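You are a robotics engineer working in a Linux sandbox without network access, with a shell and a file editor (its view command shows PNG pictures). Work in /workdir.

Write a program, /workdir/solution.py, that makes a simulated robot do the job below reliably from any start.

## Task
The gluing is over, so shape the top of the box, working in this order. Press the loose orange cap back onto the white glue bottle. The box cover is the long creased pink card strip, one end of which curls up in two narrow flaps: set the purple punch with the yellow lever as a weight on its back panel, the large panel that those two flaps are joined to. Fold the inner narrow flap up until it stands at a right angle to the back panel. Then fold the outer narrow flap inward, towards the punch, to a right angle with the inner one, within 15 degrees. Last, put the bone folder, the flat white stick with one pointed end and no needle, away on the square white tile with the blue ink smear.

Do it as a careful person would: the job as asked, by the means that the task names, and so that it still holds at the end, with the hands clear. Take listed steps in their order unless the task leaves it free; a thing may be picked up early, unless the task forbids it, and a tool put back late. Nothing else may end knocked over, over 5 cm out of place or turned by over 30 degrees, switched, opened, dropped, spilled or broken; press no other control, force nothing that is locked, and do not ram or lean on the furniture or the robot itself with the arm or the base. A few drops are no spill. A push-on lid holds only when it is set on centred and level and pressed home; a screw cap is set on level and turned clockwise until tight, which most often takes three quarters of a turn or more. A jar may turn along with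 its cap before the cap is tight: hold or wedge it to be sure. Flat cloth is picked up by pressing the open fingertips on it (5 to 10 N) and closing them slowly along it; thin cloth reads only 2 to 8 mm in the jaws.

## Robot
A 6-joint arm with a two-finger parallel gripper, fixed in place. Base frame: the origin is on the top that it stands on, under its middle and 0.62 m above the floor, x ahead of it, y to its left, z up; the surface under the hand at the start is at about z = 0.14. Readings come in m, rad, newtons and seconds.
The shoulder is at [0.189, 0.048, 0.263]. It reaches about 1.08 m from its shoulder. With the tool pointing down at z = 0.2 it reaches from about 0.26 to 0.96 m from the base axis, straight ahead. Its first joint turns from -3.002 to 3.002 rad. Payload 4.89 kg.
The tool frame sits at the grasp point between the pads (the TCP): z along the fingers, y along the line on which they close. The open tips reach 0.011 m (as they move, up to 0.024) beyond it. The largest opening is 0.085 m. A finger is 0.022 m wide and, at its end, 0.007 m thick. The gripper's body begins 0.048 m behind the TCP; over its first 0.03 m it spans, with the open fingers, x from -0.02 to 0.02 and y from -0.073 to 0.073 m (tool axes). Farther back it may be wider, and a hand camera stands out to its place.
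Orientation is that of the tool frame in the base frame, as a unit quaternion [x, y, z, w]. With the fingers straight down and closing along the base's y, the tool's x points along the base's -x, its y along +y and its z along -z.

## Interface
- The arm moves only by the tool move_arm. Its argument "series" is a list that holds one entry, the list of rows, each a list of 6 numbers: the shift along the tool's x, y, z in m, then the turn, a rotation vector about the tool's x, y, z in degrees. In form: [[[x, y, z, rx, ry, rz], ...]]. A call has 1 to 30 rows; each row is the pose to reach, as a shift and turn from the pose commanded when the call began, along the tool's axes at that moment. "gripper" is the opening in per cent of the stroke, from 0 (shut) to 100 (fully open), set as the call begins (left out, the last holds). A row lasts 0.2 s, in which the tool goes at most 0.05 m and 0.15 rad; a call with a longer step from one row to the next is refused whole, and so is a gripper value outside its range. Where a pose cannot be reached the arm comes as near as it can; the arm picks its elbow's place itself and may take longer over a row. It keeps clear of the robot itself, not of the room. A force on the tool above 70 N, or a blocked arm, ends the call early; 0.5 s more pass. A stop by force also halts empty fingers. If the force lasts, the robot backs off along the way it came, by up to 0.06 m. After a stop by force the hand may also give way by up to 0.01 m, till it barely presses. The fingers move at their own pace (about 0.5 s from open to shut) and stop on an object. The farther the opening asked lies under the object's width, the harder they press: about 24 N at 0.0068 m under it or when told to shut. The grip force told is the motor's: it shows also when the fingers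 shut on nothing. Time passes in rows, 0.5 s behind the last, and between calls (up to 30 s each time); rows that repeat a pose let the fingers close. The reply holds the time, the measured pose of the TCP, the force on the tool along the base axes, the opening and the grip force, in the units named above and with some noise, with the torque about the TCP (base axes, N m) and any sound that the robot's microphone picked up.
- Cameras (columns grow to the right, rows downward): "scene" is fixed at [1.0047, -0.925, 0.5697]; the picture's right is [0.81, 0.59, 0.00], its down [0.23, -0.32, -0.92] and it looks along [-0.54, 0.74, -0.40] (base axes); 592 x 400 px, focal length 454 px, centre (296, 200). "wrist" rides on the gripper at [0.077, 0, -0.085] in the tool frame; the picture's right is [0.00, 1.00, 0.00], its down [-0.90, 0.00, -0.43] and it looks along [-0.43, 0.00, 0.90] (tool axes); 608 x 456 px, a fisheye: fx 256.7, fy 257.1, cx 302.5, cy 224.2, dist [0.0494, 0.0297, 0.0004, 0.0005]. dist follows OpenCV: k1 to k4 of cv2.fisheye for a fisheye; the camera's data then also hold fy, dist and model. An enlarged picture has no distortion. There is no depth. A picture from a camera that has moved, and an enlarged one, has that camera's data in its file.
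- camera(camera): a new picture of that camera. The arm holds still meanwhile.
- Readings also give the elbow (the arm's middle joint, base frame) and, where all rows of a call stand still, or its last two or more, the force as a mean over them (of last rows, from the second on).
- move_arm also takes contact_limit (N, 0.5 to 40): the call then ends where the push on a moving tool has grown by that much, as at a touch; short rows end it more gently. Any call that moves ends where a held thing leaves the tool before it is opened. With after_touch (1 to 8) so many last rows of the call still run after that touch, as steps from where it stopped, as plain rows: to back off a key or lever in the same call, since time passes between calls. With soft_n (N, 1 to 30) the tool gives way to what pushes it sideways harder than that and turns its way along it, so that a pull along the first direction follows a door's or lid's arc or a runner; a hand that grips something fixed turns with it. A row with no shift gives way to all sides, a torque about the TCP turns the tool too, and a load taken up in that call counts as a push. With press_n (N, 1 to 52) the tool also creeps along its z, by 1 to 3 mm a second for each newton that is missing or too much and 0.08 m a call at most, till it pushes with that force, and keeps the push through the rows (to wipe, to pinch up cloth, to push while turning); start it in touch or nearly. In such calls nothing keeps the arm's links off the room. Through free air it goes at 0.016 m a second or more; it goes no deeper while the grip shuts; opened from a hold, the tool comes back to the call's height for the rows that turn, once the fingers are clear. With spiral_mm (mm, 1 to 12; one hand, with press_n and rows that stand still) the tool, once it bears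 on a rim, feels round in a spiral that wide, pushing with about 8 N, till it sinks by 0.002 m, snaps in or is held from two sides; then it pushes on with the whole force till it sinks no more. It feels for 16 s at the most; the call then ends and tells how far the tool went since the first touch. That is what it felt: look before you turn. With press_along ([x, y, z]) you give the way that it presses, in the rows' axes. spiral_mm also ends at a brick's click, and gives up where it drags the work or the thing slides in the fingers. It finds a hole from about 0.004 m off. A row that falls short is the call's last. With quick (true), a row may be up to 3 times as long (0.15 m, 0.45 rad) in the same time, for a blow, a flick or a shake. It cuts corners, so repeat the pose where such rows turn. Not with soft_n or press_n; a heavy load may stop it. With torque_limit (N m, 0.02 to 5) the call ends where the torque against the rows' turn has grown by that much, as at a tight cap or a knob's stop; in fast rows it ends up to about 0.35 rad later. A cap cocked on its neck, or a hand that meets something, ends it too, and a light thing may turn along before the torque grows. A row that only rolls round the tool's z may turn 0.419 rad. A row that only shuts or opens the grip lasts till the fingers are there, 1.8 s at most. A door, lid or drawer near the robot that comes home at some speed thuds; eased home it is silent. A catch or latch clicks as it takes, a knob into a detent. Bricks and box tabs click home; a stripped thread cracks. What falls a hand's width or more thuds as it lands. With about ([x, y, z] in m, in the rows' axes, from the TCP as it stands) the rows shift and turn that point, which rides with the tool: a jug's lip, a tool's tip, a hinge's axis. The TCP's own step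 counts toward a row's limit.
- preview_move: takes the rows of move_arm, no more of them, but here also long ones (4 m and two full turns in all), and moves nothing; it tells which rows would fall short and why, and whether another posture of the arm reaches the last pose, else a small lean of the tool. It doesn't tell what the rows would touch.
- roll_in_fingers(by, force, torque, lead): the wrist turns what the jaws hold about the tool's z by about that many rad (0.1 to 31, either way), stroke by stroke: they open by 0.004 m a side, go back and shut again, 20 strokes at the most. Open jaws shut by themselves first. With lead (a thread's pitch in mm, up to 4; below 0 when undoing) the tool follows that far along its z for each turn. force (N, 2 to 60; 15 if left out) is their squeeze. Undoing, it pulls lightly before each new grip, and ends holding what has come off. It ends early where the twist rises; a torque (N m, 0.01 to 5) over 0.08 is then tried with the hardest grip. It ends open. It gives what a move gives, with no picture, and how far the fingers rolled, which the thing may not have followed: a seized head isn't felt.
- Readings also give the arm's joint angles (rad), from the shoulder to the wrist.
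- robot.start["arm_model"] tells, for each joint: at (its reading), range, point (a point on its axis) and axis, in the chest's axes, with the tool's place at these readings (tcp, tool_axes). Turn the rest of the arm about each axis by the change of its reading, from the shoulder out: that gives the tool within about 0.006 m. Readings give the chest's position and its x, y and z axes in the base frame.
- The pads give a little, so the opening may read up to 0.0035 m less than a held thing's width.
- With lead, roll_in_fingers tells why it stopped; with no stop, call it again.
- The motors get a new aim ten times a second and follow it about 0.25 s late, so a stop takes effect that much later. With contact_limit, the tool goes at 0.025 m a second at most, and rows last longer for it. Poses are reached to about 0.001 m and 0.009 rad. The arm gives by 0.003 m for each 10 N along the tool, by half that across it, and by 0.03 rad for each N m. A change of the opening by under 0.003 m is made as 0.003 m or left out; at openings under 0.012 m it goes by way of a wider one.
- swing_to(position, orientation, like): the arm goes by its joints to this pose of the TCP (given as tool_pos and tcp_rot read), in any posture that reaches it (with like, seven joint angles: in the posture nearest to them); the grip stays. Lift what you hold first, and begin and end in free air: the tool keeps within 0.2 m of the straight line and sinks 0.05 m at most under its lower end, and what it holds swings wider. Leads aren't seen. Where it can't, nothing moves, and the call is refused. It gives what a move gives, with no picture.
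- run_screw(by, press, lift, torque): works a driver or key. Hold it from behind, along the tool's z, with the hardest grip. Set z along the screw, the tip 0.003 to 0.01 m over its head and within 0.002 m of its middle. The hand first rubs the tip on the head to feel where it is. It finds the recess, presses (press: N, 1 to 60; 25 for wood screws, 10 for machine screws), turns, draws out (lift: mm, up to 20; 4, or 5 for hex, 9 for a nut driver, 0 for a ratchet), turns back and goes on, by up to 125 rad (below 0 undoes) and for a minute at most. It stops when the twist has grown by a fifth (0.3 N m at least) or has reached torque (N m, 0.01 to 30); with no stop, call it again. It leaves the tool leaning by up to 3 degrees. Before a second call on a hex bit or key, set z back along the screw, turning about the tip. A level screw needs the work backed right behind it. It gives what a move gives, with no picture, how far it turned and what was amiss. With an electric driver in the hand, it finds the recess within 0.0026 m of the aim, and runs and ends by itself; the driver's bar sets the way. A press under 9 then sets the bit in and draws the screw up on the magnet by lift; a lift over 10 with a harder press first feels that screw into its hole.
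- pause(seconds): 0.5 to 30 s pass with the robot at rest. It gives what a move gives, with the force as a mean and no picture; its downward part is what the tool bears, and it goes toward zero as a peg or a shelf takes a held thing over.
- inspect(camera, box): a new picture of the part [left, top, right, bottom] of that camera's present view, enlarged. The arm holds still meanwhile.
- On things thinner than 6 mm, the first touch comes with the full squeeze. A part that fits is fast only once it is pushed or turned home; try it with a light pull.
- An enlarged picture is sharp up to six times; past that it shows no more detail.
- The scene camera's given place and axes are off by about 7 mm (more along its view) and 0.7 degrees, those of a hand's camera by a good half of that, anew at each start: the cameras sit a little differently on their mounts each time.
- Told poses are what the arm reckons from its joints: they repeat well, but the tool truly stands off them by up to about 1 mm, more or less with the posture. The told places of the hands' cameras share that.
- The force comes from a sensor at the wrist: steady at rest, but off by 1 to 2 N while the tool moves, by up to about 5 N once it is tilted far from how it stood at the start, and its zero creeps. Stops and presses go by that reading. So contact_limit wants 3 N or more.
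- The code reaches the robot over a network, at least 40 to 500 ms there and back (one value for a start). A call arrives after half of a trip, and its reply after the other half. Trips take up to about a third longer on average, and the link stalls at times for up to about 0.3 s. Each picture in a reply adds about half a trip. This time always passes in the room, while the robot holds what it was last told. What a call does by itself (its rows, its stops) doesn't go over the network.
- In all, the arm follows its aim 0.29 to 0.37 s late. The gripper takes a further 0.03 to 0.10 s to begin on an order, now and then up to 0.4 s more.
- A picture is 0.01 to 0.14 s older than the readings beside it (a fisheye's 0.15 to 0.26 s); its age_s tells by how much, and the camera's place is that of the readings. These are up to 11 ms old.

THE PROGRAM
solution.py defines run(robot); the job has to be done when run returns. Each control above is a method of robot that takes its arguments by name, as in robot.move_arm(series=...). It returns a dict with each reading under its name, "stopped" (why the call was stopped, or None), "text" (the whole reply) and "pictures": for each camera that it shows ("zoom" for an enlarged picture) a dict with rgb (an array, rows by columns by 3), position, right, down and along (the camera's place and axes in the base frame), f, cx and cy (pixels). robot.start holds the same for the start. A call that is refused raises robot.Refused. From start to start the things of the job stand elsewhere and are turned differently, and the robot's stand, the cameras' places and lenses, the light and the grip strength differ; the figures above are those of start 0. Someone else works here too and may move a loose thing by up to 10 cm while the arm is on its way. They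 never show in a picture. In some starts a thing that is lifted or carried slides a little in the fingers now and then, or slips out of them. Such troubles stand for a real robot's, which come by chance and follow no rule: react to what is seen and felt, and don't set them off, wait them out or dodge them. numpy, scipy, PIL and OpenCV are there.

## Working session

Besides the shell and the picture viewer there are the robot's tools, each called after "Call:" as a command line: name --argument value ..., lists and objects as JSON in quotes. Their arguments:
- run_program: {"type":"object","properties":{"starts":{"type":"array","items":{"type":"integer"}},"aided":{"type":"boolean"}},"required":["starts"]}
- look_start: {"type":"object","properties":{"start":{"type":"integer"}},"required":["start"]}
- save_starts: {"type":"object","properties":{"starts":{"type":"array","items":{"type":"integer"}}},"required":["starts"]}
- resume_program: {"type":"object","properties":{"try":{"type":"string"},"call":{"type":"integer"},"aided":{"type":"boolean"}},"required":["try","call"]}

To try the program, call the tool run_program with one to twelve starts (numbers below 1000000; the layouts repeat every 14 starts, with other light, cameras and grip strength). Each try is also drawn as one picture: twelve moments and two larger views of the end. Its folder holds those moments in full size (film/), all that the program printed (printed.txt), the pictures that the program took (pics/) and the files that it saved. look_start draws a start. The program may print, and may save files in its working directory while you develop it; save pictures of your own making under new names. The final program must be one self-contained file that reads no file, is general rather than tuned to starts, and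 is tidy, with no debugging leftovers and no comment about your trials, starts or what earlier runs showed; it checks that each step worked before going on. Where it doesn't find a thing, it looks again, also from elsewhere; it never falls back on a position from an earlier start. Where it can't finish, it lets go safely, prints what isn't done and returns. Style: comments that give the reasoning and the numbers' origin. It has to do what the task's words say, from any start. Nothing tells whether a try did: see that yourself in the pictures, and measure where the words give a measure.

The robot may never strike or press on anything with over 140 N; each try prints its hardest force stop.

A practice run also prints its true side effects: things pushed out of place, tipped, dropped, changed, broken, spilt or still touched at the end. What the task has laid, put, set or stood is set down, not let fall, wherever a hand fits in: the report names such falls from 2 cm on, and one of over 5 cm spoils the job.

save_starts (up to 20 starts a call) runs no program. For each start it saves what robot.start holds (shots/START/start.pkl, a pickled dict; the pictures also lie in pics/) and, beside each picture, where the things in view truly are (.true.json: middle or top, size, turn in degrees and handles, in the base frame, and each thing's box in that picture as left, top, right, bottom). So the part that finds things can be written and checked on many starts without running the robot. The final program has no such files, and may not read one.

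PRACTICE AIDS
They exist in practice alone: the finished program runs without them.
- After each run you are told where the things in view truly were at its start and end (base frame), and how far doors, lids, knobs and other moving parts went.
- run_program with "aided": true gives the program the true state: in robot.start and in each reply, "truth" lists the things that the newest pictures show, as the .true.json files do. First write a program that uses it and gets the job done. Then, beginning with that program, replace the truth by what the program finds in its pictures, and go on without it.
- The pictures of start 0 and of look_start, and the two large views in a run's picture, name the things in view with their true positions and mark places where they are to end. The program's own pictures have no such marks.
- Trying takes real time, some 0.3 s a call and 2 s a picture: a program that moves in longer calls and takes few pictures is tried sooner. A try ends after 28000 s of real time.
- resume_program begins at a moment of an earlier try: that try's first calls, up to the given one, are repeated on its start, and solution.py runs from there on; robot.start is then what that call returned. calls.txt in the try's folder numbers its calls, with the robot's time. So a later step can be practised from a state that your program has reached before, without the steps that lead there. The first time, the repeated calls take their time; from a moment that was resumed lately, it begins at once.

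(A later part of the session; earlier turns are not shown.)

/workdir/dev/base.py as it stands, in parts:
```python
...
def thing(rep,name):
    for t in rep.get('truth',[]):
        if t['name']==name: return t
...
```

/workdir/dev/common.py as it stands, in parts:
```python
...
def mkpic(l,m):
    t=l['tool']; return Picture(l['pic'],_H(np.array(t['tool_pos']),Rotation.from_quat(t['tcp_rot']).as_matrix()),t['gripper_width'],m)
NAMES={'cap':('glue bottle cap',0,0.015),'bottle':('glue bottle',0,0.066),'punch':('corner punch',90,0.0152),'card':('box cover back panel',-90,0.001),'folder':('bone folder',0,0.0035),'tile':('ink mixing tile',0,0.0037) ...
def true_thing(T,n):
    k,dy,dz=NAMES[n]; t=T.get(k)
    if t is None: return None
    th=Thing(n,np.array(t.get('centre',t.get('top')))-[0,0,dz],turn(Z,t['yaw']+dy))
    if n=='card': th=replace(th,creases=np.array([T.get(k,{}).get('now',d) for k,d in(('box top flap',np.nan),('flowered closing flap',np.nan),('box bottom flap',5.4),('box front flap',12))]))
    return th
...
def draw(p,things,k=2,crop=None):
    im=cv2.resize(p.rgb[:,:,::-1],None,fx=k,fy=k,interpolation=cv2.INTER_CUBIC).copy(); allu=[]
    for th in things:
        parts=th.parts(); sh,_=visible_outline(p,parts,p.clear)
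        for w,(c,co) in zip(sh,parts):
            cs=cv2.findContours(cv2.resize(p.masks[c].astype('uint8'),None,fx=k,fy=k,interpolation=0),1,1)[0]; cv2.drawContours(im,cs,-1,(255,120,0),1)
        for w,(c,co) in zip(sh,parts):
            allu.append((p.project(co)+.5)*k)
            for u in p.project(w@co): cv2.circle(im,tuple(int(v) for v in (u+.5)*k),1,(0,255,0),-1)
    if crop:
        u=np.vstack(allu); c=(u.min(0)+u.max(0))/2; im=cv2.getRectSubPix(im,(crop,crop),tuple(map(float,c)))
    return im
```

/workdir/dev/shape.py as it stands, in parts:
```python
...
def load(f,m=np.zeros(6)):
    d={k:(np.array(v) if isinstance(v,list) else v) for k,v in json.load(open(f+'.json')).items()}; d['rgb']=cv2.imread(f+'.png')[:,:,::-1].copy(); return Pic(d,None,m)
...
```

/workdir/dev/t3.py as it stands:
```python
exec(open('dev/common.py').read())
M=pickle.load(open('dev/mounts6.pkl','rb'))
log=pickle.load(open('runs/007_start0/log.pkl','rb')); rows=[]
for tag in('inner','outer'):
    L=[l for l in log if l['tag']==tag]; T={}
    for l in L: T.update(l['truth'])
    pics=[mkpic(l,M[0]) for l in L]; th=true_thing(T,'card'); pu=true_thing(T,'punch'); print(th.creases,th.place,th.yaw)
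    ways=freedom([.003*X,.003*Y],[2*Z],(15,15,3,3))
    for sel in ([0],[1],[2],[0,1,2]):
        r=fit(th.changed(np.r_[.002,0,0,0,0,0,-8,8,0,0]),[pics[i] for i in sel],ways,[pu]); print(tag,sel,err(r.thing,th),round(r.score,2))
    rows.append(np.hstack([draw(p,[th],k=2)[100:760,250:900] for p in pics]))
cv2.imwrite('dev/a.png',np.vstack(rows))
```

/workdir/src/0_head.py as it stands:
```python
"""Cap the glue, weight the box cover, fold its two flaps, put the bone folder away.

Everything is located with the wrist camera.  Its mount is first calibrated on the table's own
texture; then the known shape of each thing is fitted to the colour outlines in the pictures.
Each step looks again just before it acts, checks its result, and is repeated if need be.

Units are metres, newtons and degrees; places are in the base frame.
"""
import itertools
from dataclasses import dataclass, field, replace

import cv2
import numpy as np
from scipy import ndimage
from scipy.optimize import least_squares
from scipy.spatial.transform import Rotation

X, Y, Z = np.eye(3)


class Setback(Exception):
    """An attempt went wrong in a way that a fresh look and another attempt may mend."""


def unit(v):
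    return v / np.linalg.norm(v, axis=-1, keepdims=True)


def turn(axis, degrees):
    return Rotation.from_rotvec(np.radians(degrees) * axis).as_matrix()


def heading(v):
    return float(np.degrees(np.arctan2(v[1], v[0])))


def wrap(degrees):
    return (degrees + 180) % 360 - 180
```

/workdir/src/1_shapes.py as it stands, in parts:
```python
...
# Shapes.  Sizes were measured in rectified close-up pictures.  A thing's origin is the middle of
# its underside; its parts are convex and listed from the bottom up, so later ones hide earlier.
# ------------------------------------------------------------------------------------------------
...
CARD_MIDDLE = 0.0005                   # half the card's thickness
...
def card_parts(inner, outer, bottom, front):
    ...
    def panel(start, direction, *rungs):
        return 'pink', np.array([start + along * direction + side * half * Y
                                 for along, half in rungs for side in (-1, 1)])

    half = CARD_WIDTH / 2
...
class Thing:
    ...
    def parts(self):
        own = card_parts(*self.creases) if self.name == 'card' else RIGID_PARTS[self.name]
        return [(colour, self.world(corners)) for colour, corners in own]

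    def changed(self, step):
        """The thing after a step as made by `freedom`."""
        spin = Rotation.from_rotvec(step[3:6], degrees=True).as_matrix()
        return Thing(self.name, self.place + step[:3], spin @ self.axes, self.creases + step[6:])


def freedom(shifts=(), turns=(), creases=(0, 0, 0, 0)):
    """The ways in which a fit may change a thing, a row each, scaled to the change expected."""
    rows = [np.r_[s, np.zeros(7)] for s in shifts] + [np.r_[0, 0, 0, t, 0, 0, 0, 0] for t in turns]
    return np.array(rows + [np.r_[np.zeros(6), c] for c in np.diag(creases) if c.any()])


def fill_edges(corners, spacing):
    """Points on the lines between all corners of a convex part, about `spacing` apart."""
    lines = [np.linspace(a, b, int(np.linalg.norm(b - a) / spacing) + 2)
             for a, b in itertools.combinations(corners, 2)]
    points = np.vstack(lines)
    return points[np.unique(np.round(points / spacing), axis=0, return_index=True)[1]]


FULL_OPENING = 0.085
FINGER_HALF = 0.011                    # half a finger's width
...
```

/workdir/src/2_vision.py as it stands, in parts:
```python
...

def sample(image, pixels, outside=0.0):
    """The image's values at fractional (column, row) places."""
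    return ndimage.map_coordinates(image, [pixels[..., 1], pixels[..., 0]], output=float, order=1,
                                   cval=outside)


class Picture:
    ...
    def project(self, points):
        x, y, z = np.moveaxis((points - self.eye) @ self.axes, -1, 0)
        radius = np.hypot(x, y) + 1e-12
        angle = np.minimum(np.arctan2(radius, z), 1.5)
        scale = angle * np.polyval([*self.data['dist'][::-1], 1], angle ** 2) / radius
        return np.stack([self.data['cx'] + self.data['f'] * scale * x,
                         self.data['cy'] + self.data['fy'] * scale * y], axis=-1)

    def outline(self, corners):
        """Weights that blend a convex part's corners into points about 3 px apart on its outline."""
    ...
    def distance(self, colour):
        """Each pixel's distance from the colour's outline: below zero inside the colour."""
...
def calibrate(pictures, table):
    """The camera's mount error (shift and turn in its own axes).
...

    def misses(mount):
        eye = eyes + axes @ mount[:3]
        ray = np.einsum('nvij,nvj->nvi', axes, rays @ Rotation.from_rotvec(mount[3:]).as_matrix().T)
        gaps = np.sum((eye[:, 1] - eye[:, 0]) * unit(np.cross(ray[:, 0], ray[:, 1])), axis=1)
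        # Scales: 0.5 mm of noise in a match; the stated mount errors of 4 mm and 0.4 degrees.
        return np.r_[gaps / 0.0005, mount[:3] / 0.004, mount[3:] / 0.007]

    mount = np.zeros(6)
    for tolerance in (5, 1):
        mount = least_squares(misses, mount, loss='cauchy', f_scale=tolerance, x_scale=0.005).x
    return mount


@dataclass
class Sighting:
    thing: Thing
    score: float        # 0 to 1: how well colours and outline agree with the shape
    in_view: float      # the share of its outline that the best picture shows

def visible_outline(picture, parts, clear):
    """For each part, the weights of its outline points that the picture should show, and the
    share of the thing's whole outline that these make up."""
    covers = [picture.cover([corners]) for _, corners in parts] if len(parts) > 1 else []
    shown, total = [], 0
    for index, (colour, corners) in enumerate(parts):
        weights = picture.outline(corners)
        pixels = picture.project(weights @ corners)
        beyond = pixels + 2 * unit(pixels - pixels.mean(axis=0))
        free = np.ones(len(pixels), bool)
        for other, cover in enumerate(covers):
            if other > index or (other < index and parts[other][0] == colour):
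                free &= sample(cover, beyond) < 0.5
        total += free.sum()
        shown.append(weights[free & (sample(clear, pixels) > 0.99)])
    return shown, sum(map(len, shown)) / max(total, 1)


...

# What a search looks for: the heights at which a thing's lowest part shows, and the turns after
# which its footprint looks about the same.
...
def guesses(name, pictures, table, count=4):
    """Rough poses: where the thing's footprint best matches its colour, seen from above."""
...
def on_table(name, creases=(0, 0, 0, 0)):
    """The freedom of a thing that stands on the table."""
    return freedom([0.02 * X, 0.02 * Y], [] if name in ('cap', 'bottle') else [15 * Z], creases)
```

View /workdir/dev/a.png

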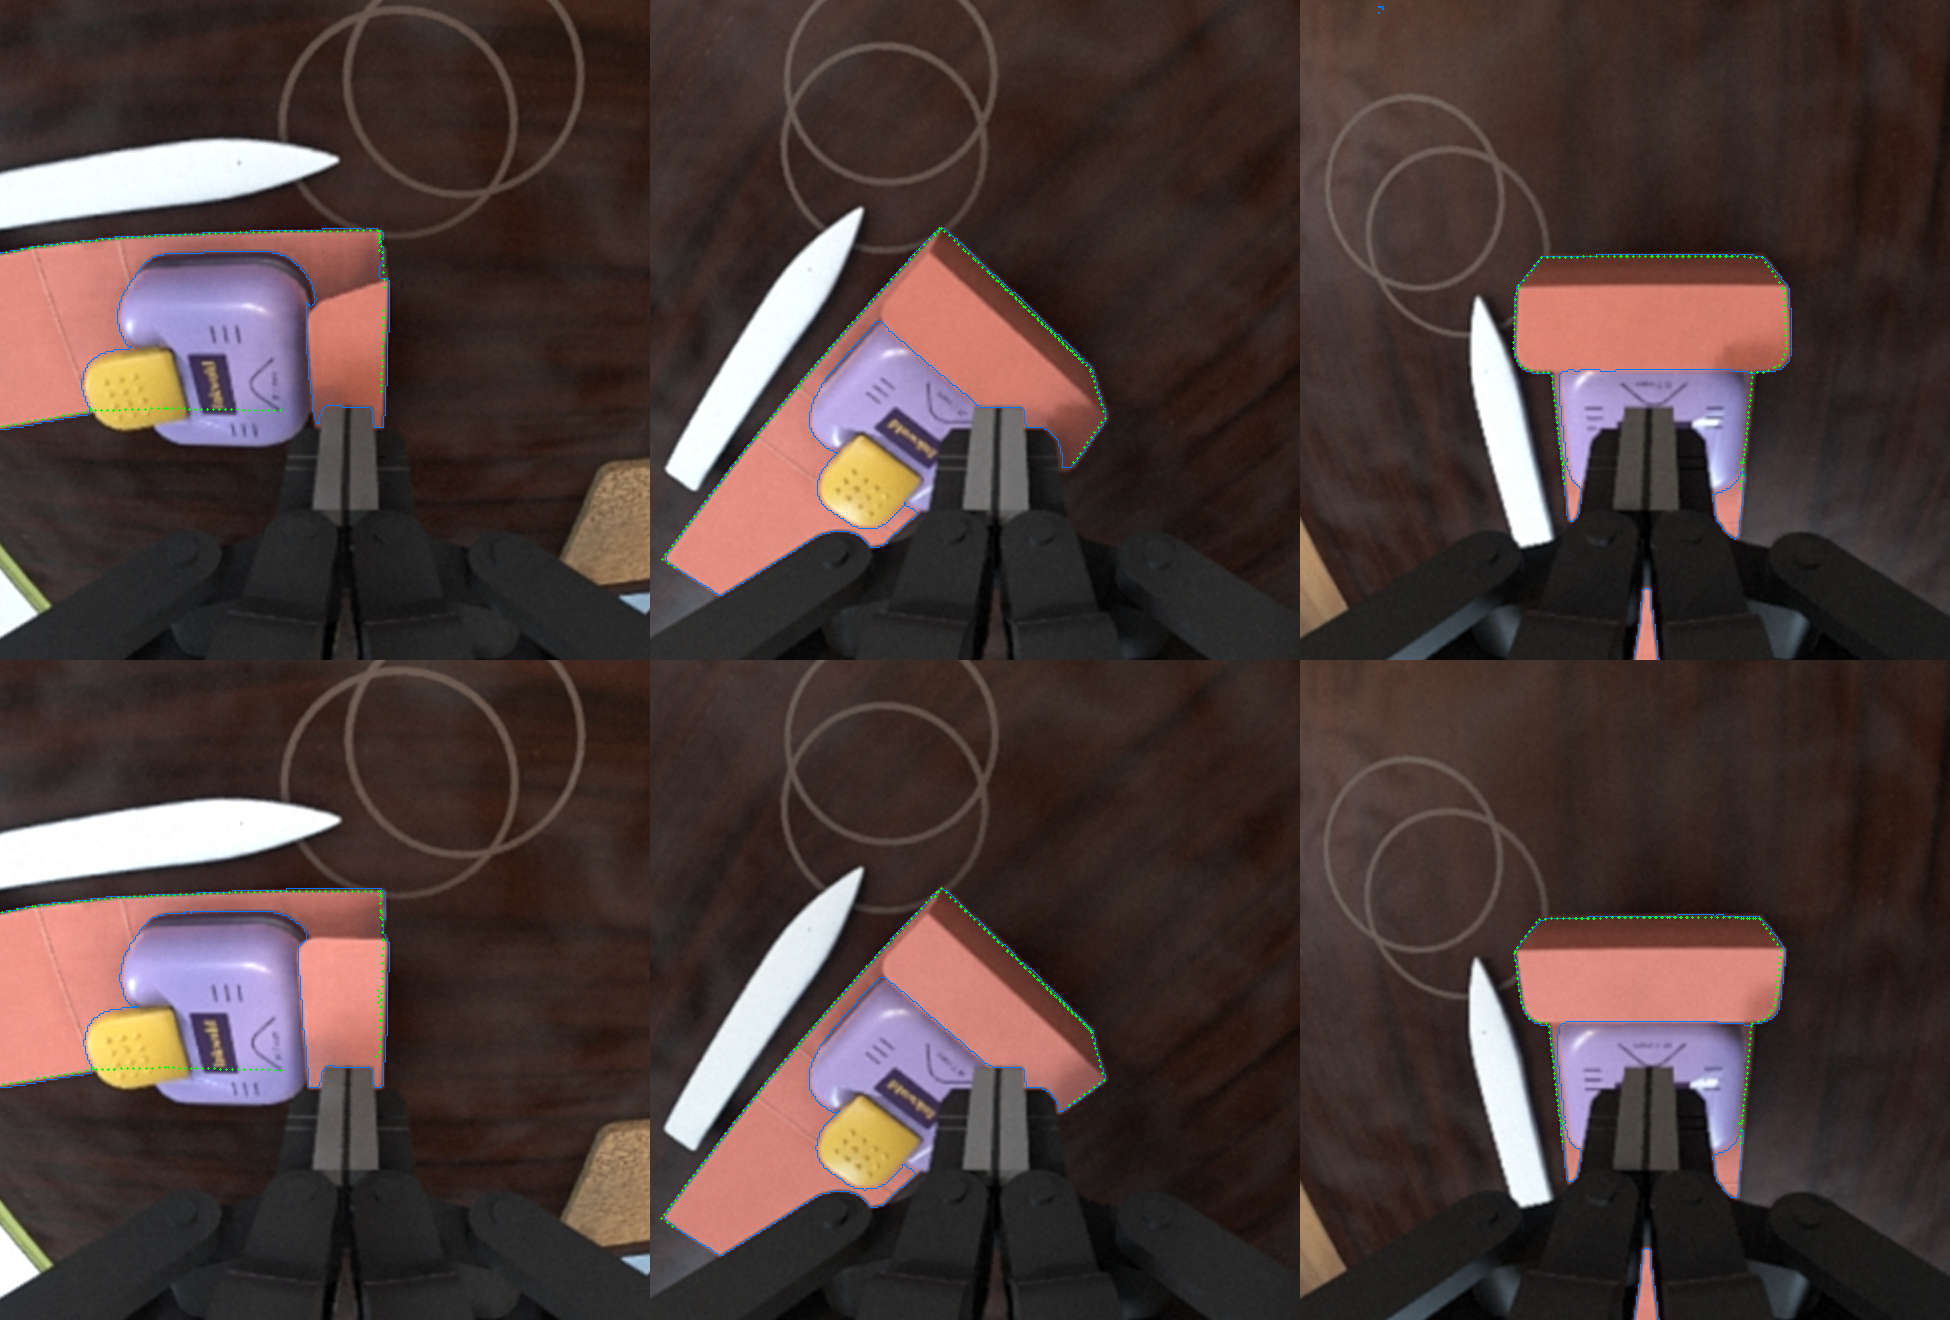

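```bash
cd /workdir; python3 - <<'E'
s=open('src/0_head.py').read()
s=s.replace("from scipy.spatial.transform","from scipy.spatial import ConvexHull\nfrom scipy.spatial.transform")
open('src/0_head.py','w').write(s)

s=open('src/1_shapes.py').read()
s=s.replace("""# its underside; its parts are convex and listed from the bottom up, so later ones hide earlier.""","""# its underside; it is made of convex parts, each given by its colour and its corners.""")
s=s.replace("""        return 'pink', np.array([start + along * direction + side * half * Y
                                 for along, half in rungs for side in (-1, 1)])
""","""        skin = CARD_MIDDLE * np.cross(direction, Y)
        return 'pink', np.array([start + along * direction + side * half * Y + face * skin
                                 for along, half in rungs for side in (-1, 1) for face in (-1, 1)])
""")
a=s.index("def fill_edges"); b=s.index("FULL_OPENING")
s=s[:a]+'''def faces(corners):
    """A convex part's faces: outward normals and offsets, so that inside all heights are < 0."""
    planes = np.unique(ConvexHull(corners).equations.round(6), axis=0)
    return planes[:, :3], planes[:, 3]


def entry_depths(eye, rays, corners):
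    """How far along each ray from the eye it enters a convex part; infinite where it misses."""
    normals, offsets = faces(corners)
    slopes = rays @ normals.T + 1e-12
    depths = -(normals @ eye + offsets) / slopes
    enter = np.where(slopes < 0, depths, 0).max(axis=1)
    return np.where(enter < np.where(slopes > 0, depths, np.inf).min(axis=1), enter, np.inf)


def surface_points(corners, spacing=0.004):
    """Points all over a convex part's surface."""
    normals, offsets = faces(corners)
    ticks = [np.arange(low, high + spacing, spacing) for low, high in zip(corners.min(0), corners.max(0))]
    grid = np.stack(np.meshgrid(*ticks), axis=-1).reshape(-1, 3)
    heights = grid @ normals.T + offsets
    height = heights.max(axis=1, keepdims=True)
    return (grid - height * normals[heights.argmax(axis=1)])[np.abs(height[:, 0]) < spacing / 2]


'''+s[b:]
open('src/1_shapes.py','w').write(s)

s=open('src/2_vision.py').read()
a=s.index("def visible_outline"); b=s.index("# What a search looks for")
s=s[:a]+'''def visible_outline(picture, parts, others):
    """For each part, the weights of its outline points that the picture should show as an edge
    of its colour, and the share of all such edges that lies in view."""
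    shown, total = [], 0
    for index, (colour, corners) in enumerate(parts):
        weights = picture.outline(corners)
        points = weights @ corners
        depths, rays = np.linalg.norm(points - picture.eye, axis=1), unit(points - picture.eye)
        outward = unit(np.cross(rays, np.roll(rays, 1, axis=0) - np.roll(rays, -1, axis=0)))
        outward *= np.sign(np.sum(outward * (rays - rays.mean(axis=0))))
        beside = unit(rays + 2.5 / picture.data['f'] * outward)
        # What lies just outside the outline must be neither in front nor of the same colour.
        rest = parts[:index] + parts[index + 1:] + others
        hits = np.array([entry_depths(picture.eye, beside, c) for _, c in rest] + [depths + 1])
        first = hits.argmin(axis=0)
        edge = np.array([other != colour for other, _ in rest] + [True])[first]
        edge &= hits.min(axis=0) > depths - 0.002
        total += np.sum(edge | (first >= len(parts) - 1))
        shown.append(weights[edge & (sample(picture.clear, picture.project(points)) > 0.99)])
    return shown, sum(map(len, shown)) / max(total, 1)


def fit(thing, pictures, ways, neighbours=(), tolerances=(12, 8, 5, 3, 2, 1.5, 1, 1, 1)):
    """Change the thing in the given ways until its outline lies on the colour edges.

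    Gauss-Newton steps, with a tolerance (px) for stray points that narrows as the fit closes in.
    One more unknown, the swell, takes up how much blur fattens the masks.
    """
    others = [part for neighbour in neighbours for part in neighbour.parts()]
    amounts, swell = np.zeros(len(ways)), 0.0

    def residuals(variants):
        """Outline errors of several variants of the thing, for the first variant's points."""
        errors, fills, views = [np.zeros((len(variants), 0))], [[0.0]], []
        for picture in pictures:
            shown, share = visible_outline(picture, variants[0], others)
            views.append(share)
            for index, weights in enumerate(shown):
                colour, corners = variants[0][index]
                if len(weights):
                    points = weights @ np.array([parts[index][1] for parts in variants])
                    errors.append(sample(picture.distance(colour), picture.project(points)))
                    inward = picture.project(0.8 * points[0] + 0.2 * corners.mean(axis=0))
                    fills.append(sample(picture.masks[colour], inward))
        return np.hstack(errors), np.concatenate(fills).mean(), max(views)

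    for tolerance in tolerances:
        nudges = np.vstack([np.zeros(len(ways)), 0.02 * np.eye(len(ways))])
        errors = residuals([thing.changed((amounts + n) @ ways).parts() for n in nudges])[0]
        slopes = np.column_stack([(errors[1:] - errors[0]).T / 0.02, np.ones(errors.shape[1])])
        # Neighbouring points err alike, so each counts a fifth against the prior.
        weights = 0.2 / (1 + ((errors[0] + swell) / tolerance) ** 2) ** 2
        prior = np.r_[np.ones(len(ways)), 25 * tolerance ** 2]
        step = np.linalg.solve(slopes.T * weights @ slopes + np.diag(prior),
                               -slopes.T @ (weights * (errors[0] + swell))
                               - prior * np.r_[amounts, swell])
        amounts, swell = amounts + step[:-1], float(np.clip(swell + step[-1], -1, 1))
    fitted = thing.changed(amounts @ ways)
    errors, filled, in_view = residuals([fitted.parts()])
    on_edge = np.sum(np.abs(errors + swell) < 1.8) / max(errors.size, 30)
    return Sighting(fitted, on_edge * filled, in_view)


'''+s[b:]
s=s.replace('''        mount = least_squares(misses, mount, loss='cauchy', f_scale=tolerance, x_scale=0.005).x
    return mount
''','''        mount = least_squares(misses, mount, loss='cauchy', f_scale=tolerance, x_scale=0.005).x
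    # Most specks lie on the table, so the median height at which their rays meet is the table's.
    eye, ray = sight_lines(mount)
    across = np.cross(ray[:, 1], np.cross(ray[:, 0], ray[:, 1]))
    along = np.sum((eye[:, 1] - eye[:, 0]) * across, axis=1) / np.sum(ray[:, 0] * across, axis=1)
    global DBG; DBG = eye[:, 0, 2] + along * ray[:, 0, 2]
    return mount
''')
s=s.replace('''    def misses(mount):
        eye = eyes + axes @ mount[:3]
        ray = np.einsum('nvij,nvj->nvi', axes, rays @ Rotation.from_rotvec(mount[3:]).as_matrix().T)
''','''    def sight_lines(mount):
        turned = rays @ Rotation.from_rotvec(mount[3:]).as_matrix().T
        return eyes + axes @ mount[:3], np.einsum('nvij,nvj->nvi', axes, turned)

    def misses(mount):
        eye, ray = sight_lines(mount)
''')
open('src/2_vision.py','w').write(s)
s=open('dev/common.py').read()
s=s.replace("sh,_=visible_outline(p,parts,p.clear)","sh,_=visible_outline(p,parts,[q for o in things if o is not th for q in o.parts()])")
open('dev/common.py','w').write(s)
E
cat > dev/t4.py <<'E'
exec(open('dev/common.py').read())
for s in range(12):
    log=pickle.load(open(f'runs/006_start{s}/log.pkl','rb'))
    pics=[mkpic(l,np.zeros(6)) for l in log if l['tag']=='survey']
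    m=calibrate(pics,0.14); z=DBG; h,e=np.histogram(z,np.arange(0.13,0.155,0.001))
    print(s,len(z),np.round((np.percentile(z,[10,25,50,75])-0.14)*1e3,1),h)
st=pickle.load(open('shots/0/start.pkl','rb')); print(st['arm_model']); print(st.keys())
E
python3 dev/t4.py; python3 dev/t3.py
```

```text
0 894 [ 0.8  4.9  6.1 18.9] [  0   1   0   1   0   1   3   6  15  21  18  20  26  15  77 196  79  32
  25  13   6   7  11  10]
1 1256 [-0.1  4.2  5.6 11.9] [  1   4   5   0   5   6   7  12  15  28  54  39  19  57 140 304  89  57
  17  16  11   9   5   9]
2 350 [-0.3  4.  19.  29.7] [ 0  1  0  0  0  3  2  4  6 11 13 14  9 12 16 10  5  8  4  8  7  3  2  2]
3 1304 [-0.8  4.7  6.  19. ] [  2   5   8   6   8   4   9  12  18  17  41  33  28  27 104 285  88  81
  25  13  14  12   9  14]
4 1048 [-1.1  4.1  5.9 18.2] [  6   4   2   2   1   1  16  11  20  33  37  21  19  39 125 157  71  59
  26  15  17  10   4   4]
5 1185 [-6.   3.   6.8 21.5] [  2   6   2  10  12  10   6  15  14  31  28  31  28  38  45 111 129  79
  15   8  18  14  11  15]
6 817 [-2.4  4.2  8.1 23. ] [ 4  4  4  6  5  2  5  7 18 10 23 19 24 21 27 66 63 42 35 16 15  4 12 10]
7 483 [ 0.1  4.4  7.6 21.1] [ 0  1  1  1  3  1  6  3  9 11 20 10 19 14 31 46 37 27  7  4  8 10  3  6]
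8 1178 [-0.5  4.2  5.2  6.8] [  2   1   1   3   4   7   8  12  32  60  37  22  17  44 218 302  99  28
   8  11   5   5   3   6]
9 628 [-2.4  0.5  4.9 18.1] [ 0  0  2  1  6  0 16 10 22 46 36 17 20 23 88 62 35  6 10 10  5  3  1  1]
10 1769 [-8.   3.1  5.6 14.5] [  6   4   7   8   8  13  19  19  36  51  45  34  25  58 173 322 133  72
  34  18  13  19  17  14]
11 1140 [0.1 4.8 6.5 8.2] [  0   5   2   0   7   0   6   7  14  28  54  53  29  22  22 118 342  86
  50  14   5   8   2   2]
{'at': [-1.21353, -0.1487, 0.0, 1.54025, 1.39138, 1.57307, -1.21423], 'range': [[-2.96706, 2.96706], [-1.65806, 1.95477], [0.0, 0.0], [0.03491, 2.86234], [-1.15192, 4.76475], [-2.96706, 2.96706], [-3.05433, 3.05433]], 'point': [[0.06, 0.0, 0.0], [0.1893, 0.0483, 0.0], [0.1893, 0.0483, 0.0], [0.0445, 0.0615, 0.4203], [0.1794, -0.2999, 0.4902], [0.2984, -0.2555, 0.4902], [0.3332, -0.3492, 0.3902]], 'axis': [[0.0, 0.0, 1.0], [0.9369, 0.3497, 0.0], [0.0, 0.0, 0.0], [0.9369, 0.3497, 0.0], [-0.9369, -0.3497, 0.0], [-0.3497, 0.9369, 0.0001], [-0.0022, -0.0007, -1.0]], 'slides': [False, False, False, False, False, False, False], 'tcp': [0.3328, -0.3493, 0.2482], 'tool_axes': [[-1.0, -0.0007, 0.0022], [-0.0007, 1.0, -0.0007], [-0.0022, -0.0007, -1.0]]}
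dict_keys(['stopped', 'text', 'time_s', 'tool_pos', 'tcp_rot', 'ft_force', 'torque', 'gripper_width', 'gripper_force', 'joint angles', 'elbow', 'chest position', 'chest axes', 'pictures', 'arm_model'])
[89.8 57.   5.  11.8] [ 0.651 -0.471  0.14 ] 0.0
inner [0]  -0.8  -0.4   0.0 y  0.4 cr [-0.9  7.1 -0.1 -0.2] 0.85
inner [1]  -0.8  -0.3   0.0 y  0.0 cr [-0.2 -2.3  0.1 -0.3] 0.89
inner [2]  -0.4   0.4   0.0 y  0.0 cr [-0.7 -1.7  0.1  0. ] 0.66
inner [0, 1, 2]  -0.5  -0.1   0.0 y  0.2 cr [-1.1  5.3  0.  -0.5] 0.78
[90.6 92.5  4.8 11.7] [ 0.651 -0.471  0.14 ] 0.0
outer [0]  -1.4  -0.5   0.0 y  0.5 cr [-0.3 -3.8 -0.2 -0.2] 0.86
outer [1]  -0.5  -0.2   0.0 y  0.0 cr [ 0.2  3.  -0.2 -0.2] 0.89
outer [2]  -0.3   0.2   0.0 y  0.1 cr [-1.9 -0.5  0.1  0. ] 0.63
outer [0, 1, 2]  -0.3  -0.1   0.0 y  0.2 cr [-1.8  0.1 -0.2 -0.5] 0.77
```

```bash
cd /workdir; cat runs/00[2-5]_start0/printed.txt | cut -c1-220 | grep -iE "stop|heard|contact|touch" | head -20; head -12 runs/003_start0/calls.txt | cut -c1-200; python3 - <<'E'
import pickle,numpy as np
for s in range(0,20):
    st=pickle.load(open(f'shots/{s}/start.pkl','rb')); print(s,st['chest position'],st['arm_model']['point'][0],st['tool_pos'],st['tcp_rot'])
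print(st['text'])
E
```

```text
dict_keys(['stopped', 'text', 'time_s', 'tool_pos', 'tcp_rot', 'ft_force', 'torque', 'gripper_width', 'gripper_force', 'joint angles', 'elbow', 'chest position', 'chest axes', 'truth', 'pictures', 'arm_model'])
{'stopped': None, 'text': "time_s: 2.9\ntool_pos: [0.66, -0.3993, 0.3997]\ntcp_rot: [0.0, 1.0, -0.001, -0.002]\nft_force: [0.3, -0.3, -0.8]\ntorque: [0.02, 0.04, -0.01]\ngripper_width: 0.0852\ngripper_force: 0.1\njoint a
taken dict_keys(['wrist']) dict_keys(['stopped', 'text', 'taken', 'truth', 'pictures'])
press 23.3 [0.7266, -0.2637, 0.2839] [0.2, 0.3, 0.5] 0.0168 23.5 stopped in row 15: the force on the tool changed by as much as was asked; the commanded pose now lies on the row's line, as far along as the tool got ["sto
press 25.9 [0.7269, -0.2637, 0.2839] [0.0, -0.1, 0.9] 0.0168 23.2 stopped in row 4: the force on the tool changed by as much as was asked; the commanded pose now lies on the row's line, as far along as the tool got ["sto
press 28.6 [0.7274, -0.2638, 0.2828] [0.0, -0.2, -1.3] 0.0168 24.2 stopped in row 5: the force on the tool changed by as much as was asked; the commanded pose now lies on the row's line, as far along as the tool got ['he
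press 31.5 [0.7272, -0.2641, 0.2817] [0.1, 0.6, -1.1] 0.0168 23.7 stopped in row 5: the force on the tool changed by as much as was asked; the commanded pose now lies on the row's line, as far along as the tool got ["sto
touch 41.3 [0.7266, -0.263, 0.3001] [0.2, 0.0, 1.0] 0.0 14.5 stopped in row 9: the force on the tool changed by as much as was asked; the commanded pose now lies on the row's line, as far along as the tool got ["stopped 
set 65.4 [0.6595, -0.4693, 0.1575] [0.9, -0.2, 0.4] 0.0689 22.8 stopped in row 3: the force on the tool changed by as much as was asked; the commanded pose now lies on the row's line, as far along as the tool got ["stopp
1 4.0 s move_arm
2 4.5 s camera
3 6.7 s move_arm
4 7.2 s camera
5 9.4 s move_arm
6 12.2 s move_arm
7 12.7 s camera
8 14.9 s move_arm
9 17.1 s move_arm
10 17.6 s camera
11 18.4 s inspect
12 19.1 s inspect
0 [-0.0002, -0.0001, 0.2631] [0.06, 0.0, 0.0] [0.333, -0.3495, 0.5113] [0.0, 1.0, 0.0, -0.001]
1 [-0.0001, -0.0001, 0.263] [0.06, 0.0, 0.0] [0.5043, -0.3557, 0.4408] [0.0, 1.0, 0.0, 0.0]
2 [-0.0001, 0.0001, 0.2629] [0.06, 0.0, 0.0] [0.543, -0.284, 0.4274] [0.0, 1.0, 0.0, 0.0]
3 [-0.0001, -0.0001, 0.2632] [0.06, 0.0, 0.0] [0.5851, -0.1575, 0.4349] [0.0, 1.0, 0.0, -0.001]
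4 [-0.0, 0.0002, 0.263] [0.06, 0.0, 0.0] [0.448, -0.1367, 0.4873] [0.0, 1.0, 0.0, 0.0]
5 [0.0002, 0.0001, 0.2631] [0.06, 0.0, 0.0] [0.2676, -0.3937, 0.4927] [0.0, 1.0, 0.0, -0.001]
6 [-0.0001, 0.0001, 0.263] [0.06, 0.0, 0.0] [0.1915, -0.5266, 0.4046] [0.001, 1.0, 0.0, 0.0]
7 [0.0, -0.0001, 0.263] [0.06, 0.0, 0.0] [0.2792, -0.4862, 0.4651] [0.0, 1.0, 0.0, 0.0]
8 [-0.0001, -0.0001, 0.263] [0.06, 0.0, 0.0] [0.1259, -0.4571, 0.4957] [0.0, 1.0, 0.0, 0.0]
9 [-0.0, -0.0001, 0.263] [0.06, 0.0, 0.0] [0.3939, -0.3985, 0.4924] [0.0, 1.0, 0.001, 0.0]
10 [-0.0001, -0.0, 0.2631] [0.06, 0.0, 0.0] [0.221, -0.4082, 0.4325] [0.0, 1.0, 0.0, 0.0]
11 [0.0, 0.0, 0.2631] [0.06, 0.0, 0.0] [0.4425, -0.243, 0.477] [0.002, 1.0, 0.0, 0.0]
12 [-0.0, -0.0001, 0.263] [0.06, 0.0, 0.0] [0.2998, -0.4737, 0.4853] [0.0, 1.0, 0.0, 0.0]
13 [0.0001, -0.0001, 0.2629] [0.06, 0.0, 0.0] [0.3305, -0.3515, 0.4978] [0.0, 1.0, 0.0, 0.0]
14 [0.0001, 0.0, 0.263] [0.06, 0.0, 0.0] [0.5591, -0.0386, 0.5113] [0.0, 1.0, 0.0, 0.001]
15 [-0.0002, 0.0002, 0.2628] [0.06, 0.0, 0.0] [0.2373, -0.4726, 0.4583] [-0.001, 1.0, 0.0, -0.001]
16 [-0.0001, -0.0, 0.2629] [0.06, 0.0, 0.0] [0.1952, -0.4071, 0.426] [0.0, 1.0, 0.0, 0.0]
17 [-0.0001, 0.0, 0.263] [0.06, 0.0, 0.0] [0.1228, -0.527, 0.4568] [0.0, 1.0, -0.001, -0.001]
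18 [0.0, -0.0, 0.263] [0.06, 0.0, 0.0] [0.3906, -0.2019, 0.4633] [0.001, 1.0, 0.0, -0.002]
19 [0.0002, -0.0001, 0.2628] [0.06, 0.0, 0.0] [0.5709, 0.0003, 0.4745] [0.0, 1.0, 0.0, 0.001]
time_s: 0.0
tool_pos: [0.5709, 0.0003, 0.4745]
tcp_rot: [0.0, 1.0, 0.0, 0.001]
ft_force: [0.0, 0.0, 0.0]
torque: [0.0, 0.0, 0.0]
gripper_width: 0.0851
gripper_force: 0.0
joint angles: [-0.265, 0.003, 0.0, 1.494, 1.499, 1.571, -0.265]
elbow: [0.064, 0.006, 0.6881]
chest position: [0.0002, -0.0001, 0.2628]
chest axes: [[1.0, 0.0, 0.0], [0.0, 1.0, 0.0], [0.0, 0.0, 1.0]]
```

```bash
cd /workdir; python3 - <<'E'
s=open('src/2_vision.py').read()
a=s.index("    # Most specks lie"); b=s.index("    return mount\n")
s=s[:a]+s[b:]
s=s.replace('''    def sight_lines(mount):
        turned = rays @ Rotation.from_rotvec(mount[3:]).as_matrix().T
        return eyes + axes @ mount[:3], np.einsum('nvij,nvj->nvi', axes, turned)

    def misses(mount):
        eye, ray = sight_lines(mount)
''','''    def misses(mount):
        eye = eyes + axes @ mount[:3]
        ray = np.einsum('nvij,nvj->nvi', axes, rays @ Rotation.from_rotvec(mount[3:]).as_matrix().T)
''')
s=s.replace("edge = np.array([other != colour for other, _ in rest] + [True])[first]","edge = np.array([{colour, other} - WHITES != set() and other != colour for other, _ in rest]\n                        + [True])[first]")
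s=s.replace('''def sample(image''','''WHITES = {'white', 'label', 'inked'}    # no edge shows between any two of these


def sample(image''')
open('src/2_vision.py','w').write(s)
E
cat > dev/t4.py <<'E'
exec(open('dev/common.py').read())
M=pickle.load(open('dev/mounts6.pkl','rb'))
for s in range(12):
    log=pickle.load(open(f'runs/006_start{s}/log.pkl','rb')); T={}
    for l in log: T.update(l['truth'])
    pics=[mkpic(l,M[s]) for l in log if l['tag']=='survey']
    th={n:true_thing(T,n) for n in NAMES}; out=[]; t0=time.time()
    for n in NAMES:
        ways=np.vstack([on_table(n,(10,10,5,5) if n=='card' else (0,0,0,0)),freedom([0.01*Z])])
        r=fit(th[n],pics,ways,[t for k,t in th.items() if k!=n]); out.append('%s %4.1f %.2f'%(n,(r.thing.place[2]-.14)*1e3,r.score))
        if n=='card': out.append(str(np.round(r.thing.creases-th[n].creases)))
    t1=time.time()-t0
    cs=sorted([fit(g,pics,on_table('cap')) for g in guesses('cap',pics,0.14)],key=lambda x:-x.score)
    print(s,*out,'%.1fs'%t1,[(*np.round(c.thing.place[:2],2).tolist(),round(float(c.score),2)) for c in cs[:3]])
E
python3 dev/t4.py
```

```text
0 cap  0.5 0.98 bottle -0.3 0.82 punch -0.3 0.87 card  0.3 0.94 [ 1. -2. -1. -0.] folder -0.5 0.94 tile -1.0 1.00 5.8s [(0.8, -0.35, 0.97), (0.49, 0.05, 0.53), (0.34, -0.28, 0.21)]
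1 cap  1.5 0.99 bottle  0.4 0.65 punch  0.2 0.90 card  0.5 0.92 [ 2. -2.  0. -1.] folder -1.9 0.99 tile -0.1 1.00 5.5s [(0.85, -0.35, 0.99), (0.54, 0.05, 0.51), (0.53, -0.38, 0.24)]
2 cap  2.3 0.91 bottle  0.3 0.76 punch -0.1 0.90 card  0.7 0.83 [ 1.  5. -0. -0.] folder -1.8 0.98 tile  0.1 1.00 3.8s [(0.8, -0.35, 0.85), (0.32, 0.09, 0.45), (0.49, 0.05, 0.42)]
3 cap  2.3 0.81 bottle  0.3 0.81 punch -0.2 0.88 card -0.3 0.96 [ 4. -5.  0. -1.] folder -2.6 0.99 tile -0.4 1.00 5.1s [(0.8, -0.35, 0.66), (0.49, 0.05, 0.48), (0.32, 0.09, 0.4)]
4 cap  0.8 0.98 bottle  0.0 0.80 punch  0.1 0.77 card -0.4 0.83 [ 4. -1.  1. -1.] folder -1.1 0.91 tile -1.0 0.99 5.7s [(0.8, -0.35, 0.97), (0.41, 0.05, 0.46), (0.34, -0.28, 0.24)]
5 cap  1.5 0.98 bottle -0.0 0.82 punch -0.3 0.81 card  0.7 0.95 [ 4. -3.  0. -1.] folder  0.3 0.98 tile -0.8 1.00 4.9s [(0.8, -0.35, 0.97), (0.49, 0.05, 0.51), (0.34, -0.29, 0.2)]
6 cap  1.0 0.97 bottle  0.5 0.78 punch  0.2 0.91 card  0.2 0.93 [ 4. -3.  0. -1.] folder -1.1 0.97 tile  0.2 0.99 3.8s [(0.8, -0.35, 0.94), (0.49, 0.05, 0.52), (0.3, -0.53, 0.34)]
7 cap  2.9 0.91 bottle -0.8 0.54 punch  1.0 0.84 card  0.8 0.96 [ 3. -4. -0. -0.] folder  0.5 0.92 tile  0.7 0.92 4.0s [(0.8, -0.35, 0.85), (0.49, 0.05, 0.42), (0.49, -0.38, 0.31)]
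8 cap  0.7 0.93 bottle -0.3 0.74 punch -0.6 0.85 card  1.3 0.92 [ 3. -3.  0. -2.] folder -0.5 0.91 tile -1.2 1.00 4.2s [(0.85, -0.35, 0.92), (0.54, 0.05, 0.55), (0.53, -0.38, 0.21)]
9 cap  2.0 0.88 bottle -0.9 0.78 punch  0.8 0.90 card  3.5 0.78 [-3.  3. -0. -2.] folder -1.6 1.00 tile -0.1 1.00 5.0s [(0.85, -0.35, 0.87), (0.54, 0.05, 0.43), (0.39, -0.28, 0.22)]
10 cap  0.4 0.98 bottle -1.0 0.80 punch -0.7 0.85 card  0.3 0.93 [ 0. -1. -0. -1.] folder -1.8 0.89 tile -1.0 0.96 6.2s [(0.8, -0.35, 0.98), (0.49, 0.05, 0.5), (0.31, -0.35, 0.26)]
11 cap  2.1 0.92 bottle  0.5 0.82 punch  0.5 0.79 card  2.1 0.93 [ 1. -2. -1. -1.] folder  1.5 0.93 tile  0.1 1.00 6.7s [(0.85, -0.35, 0.91), (0.54, 0.05, 0.49), (0.45, -0.69, 0.16)]
```

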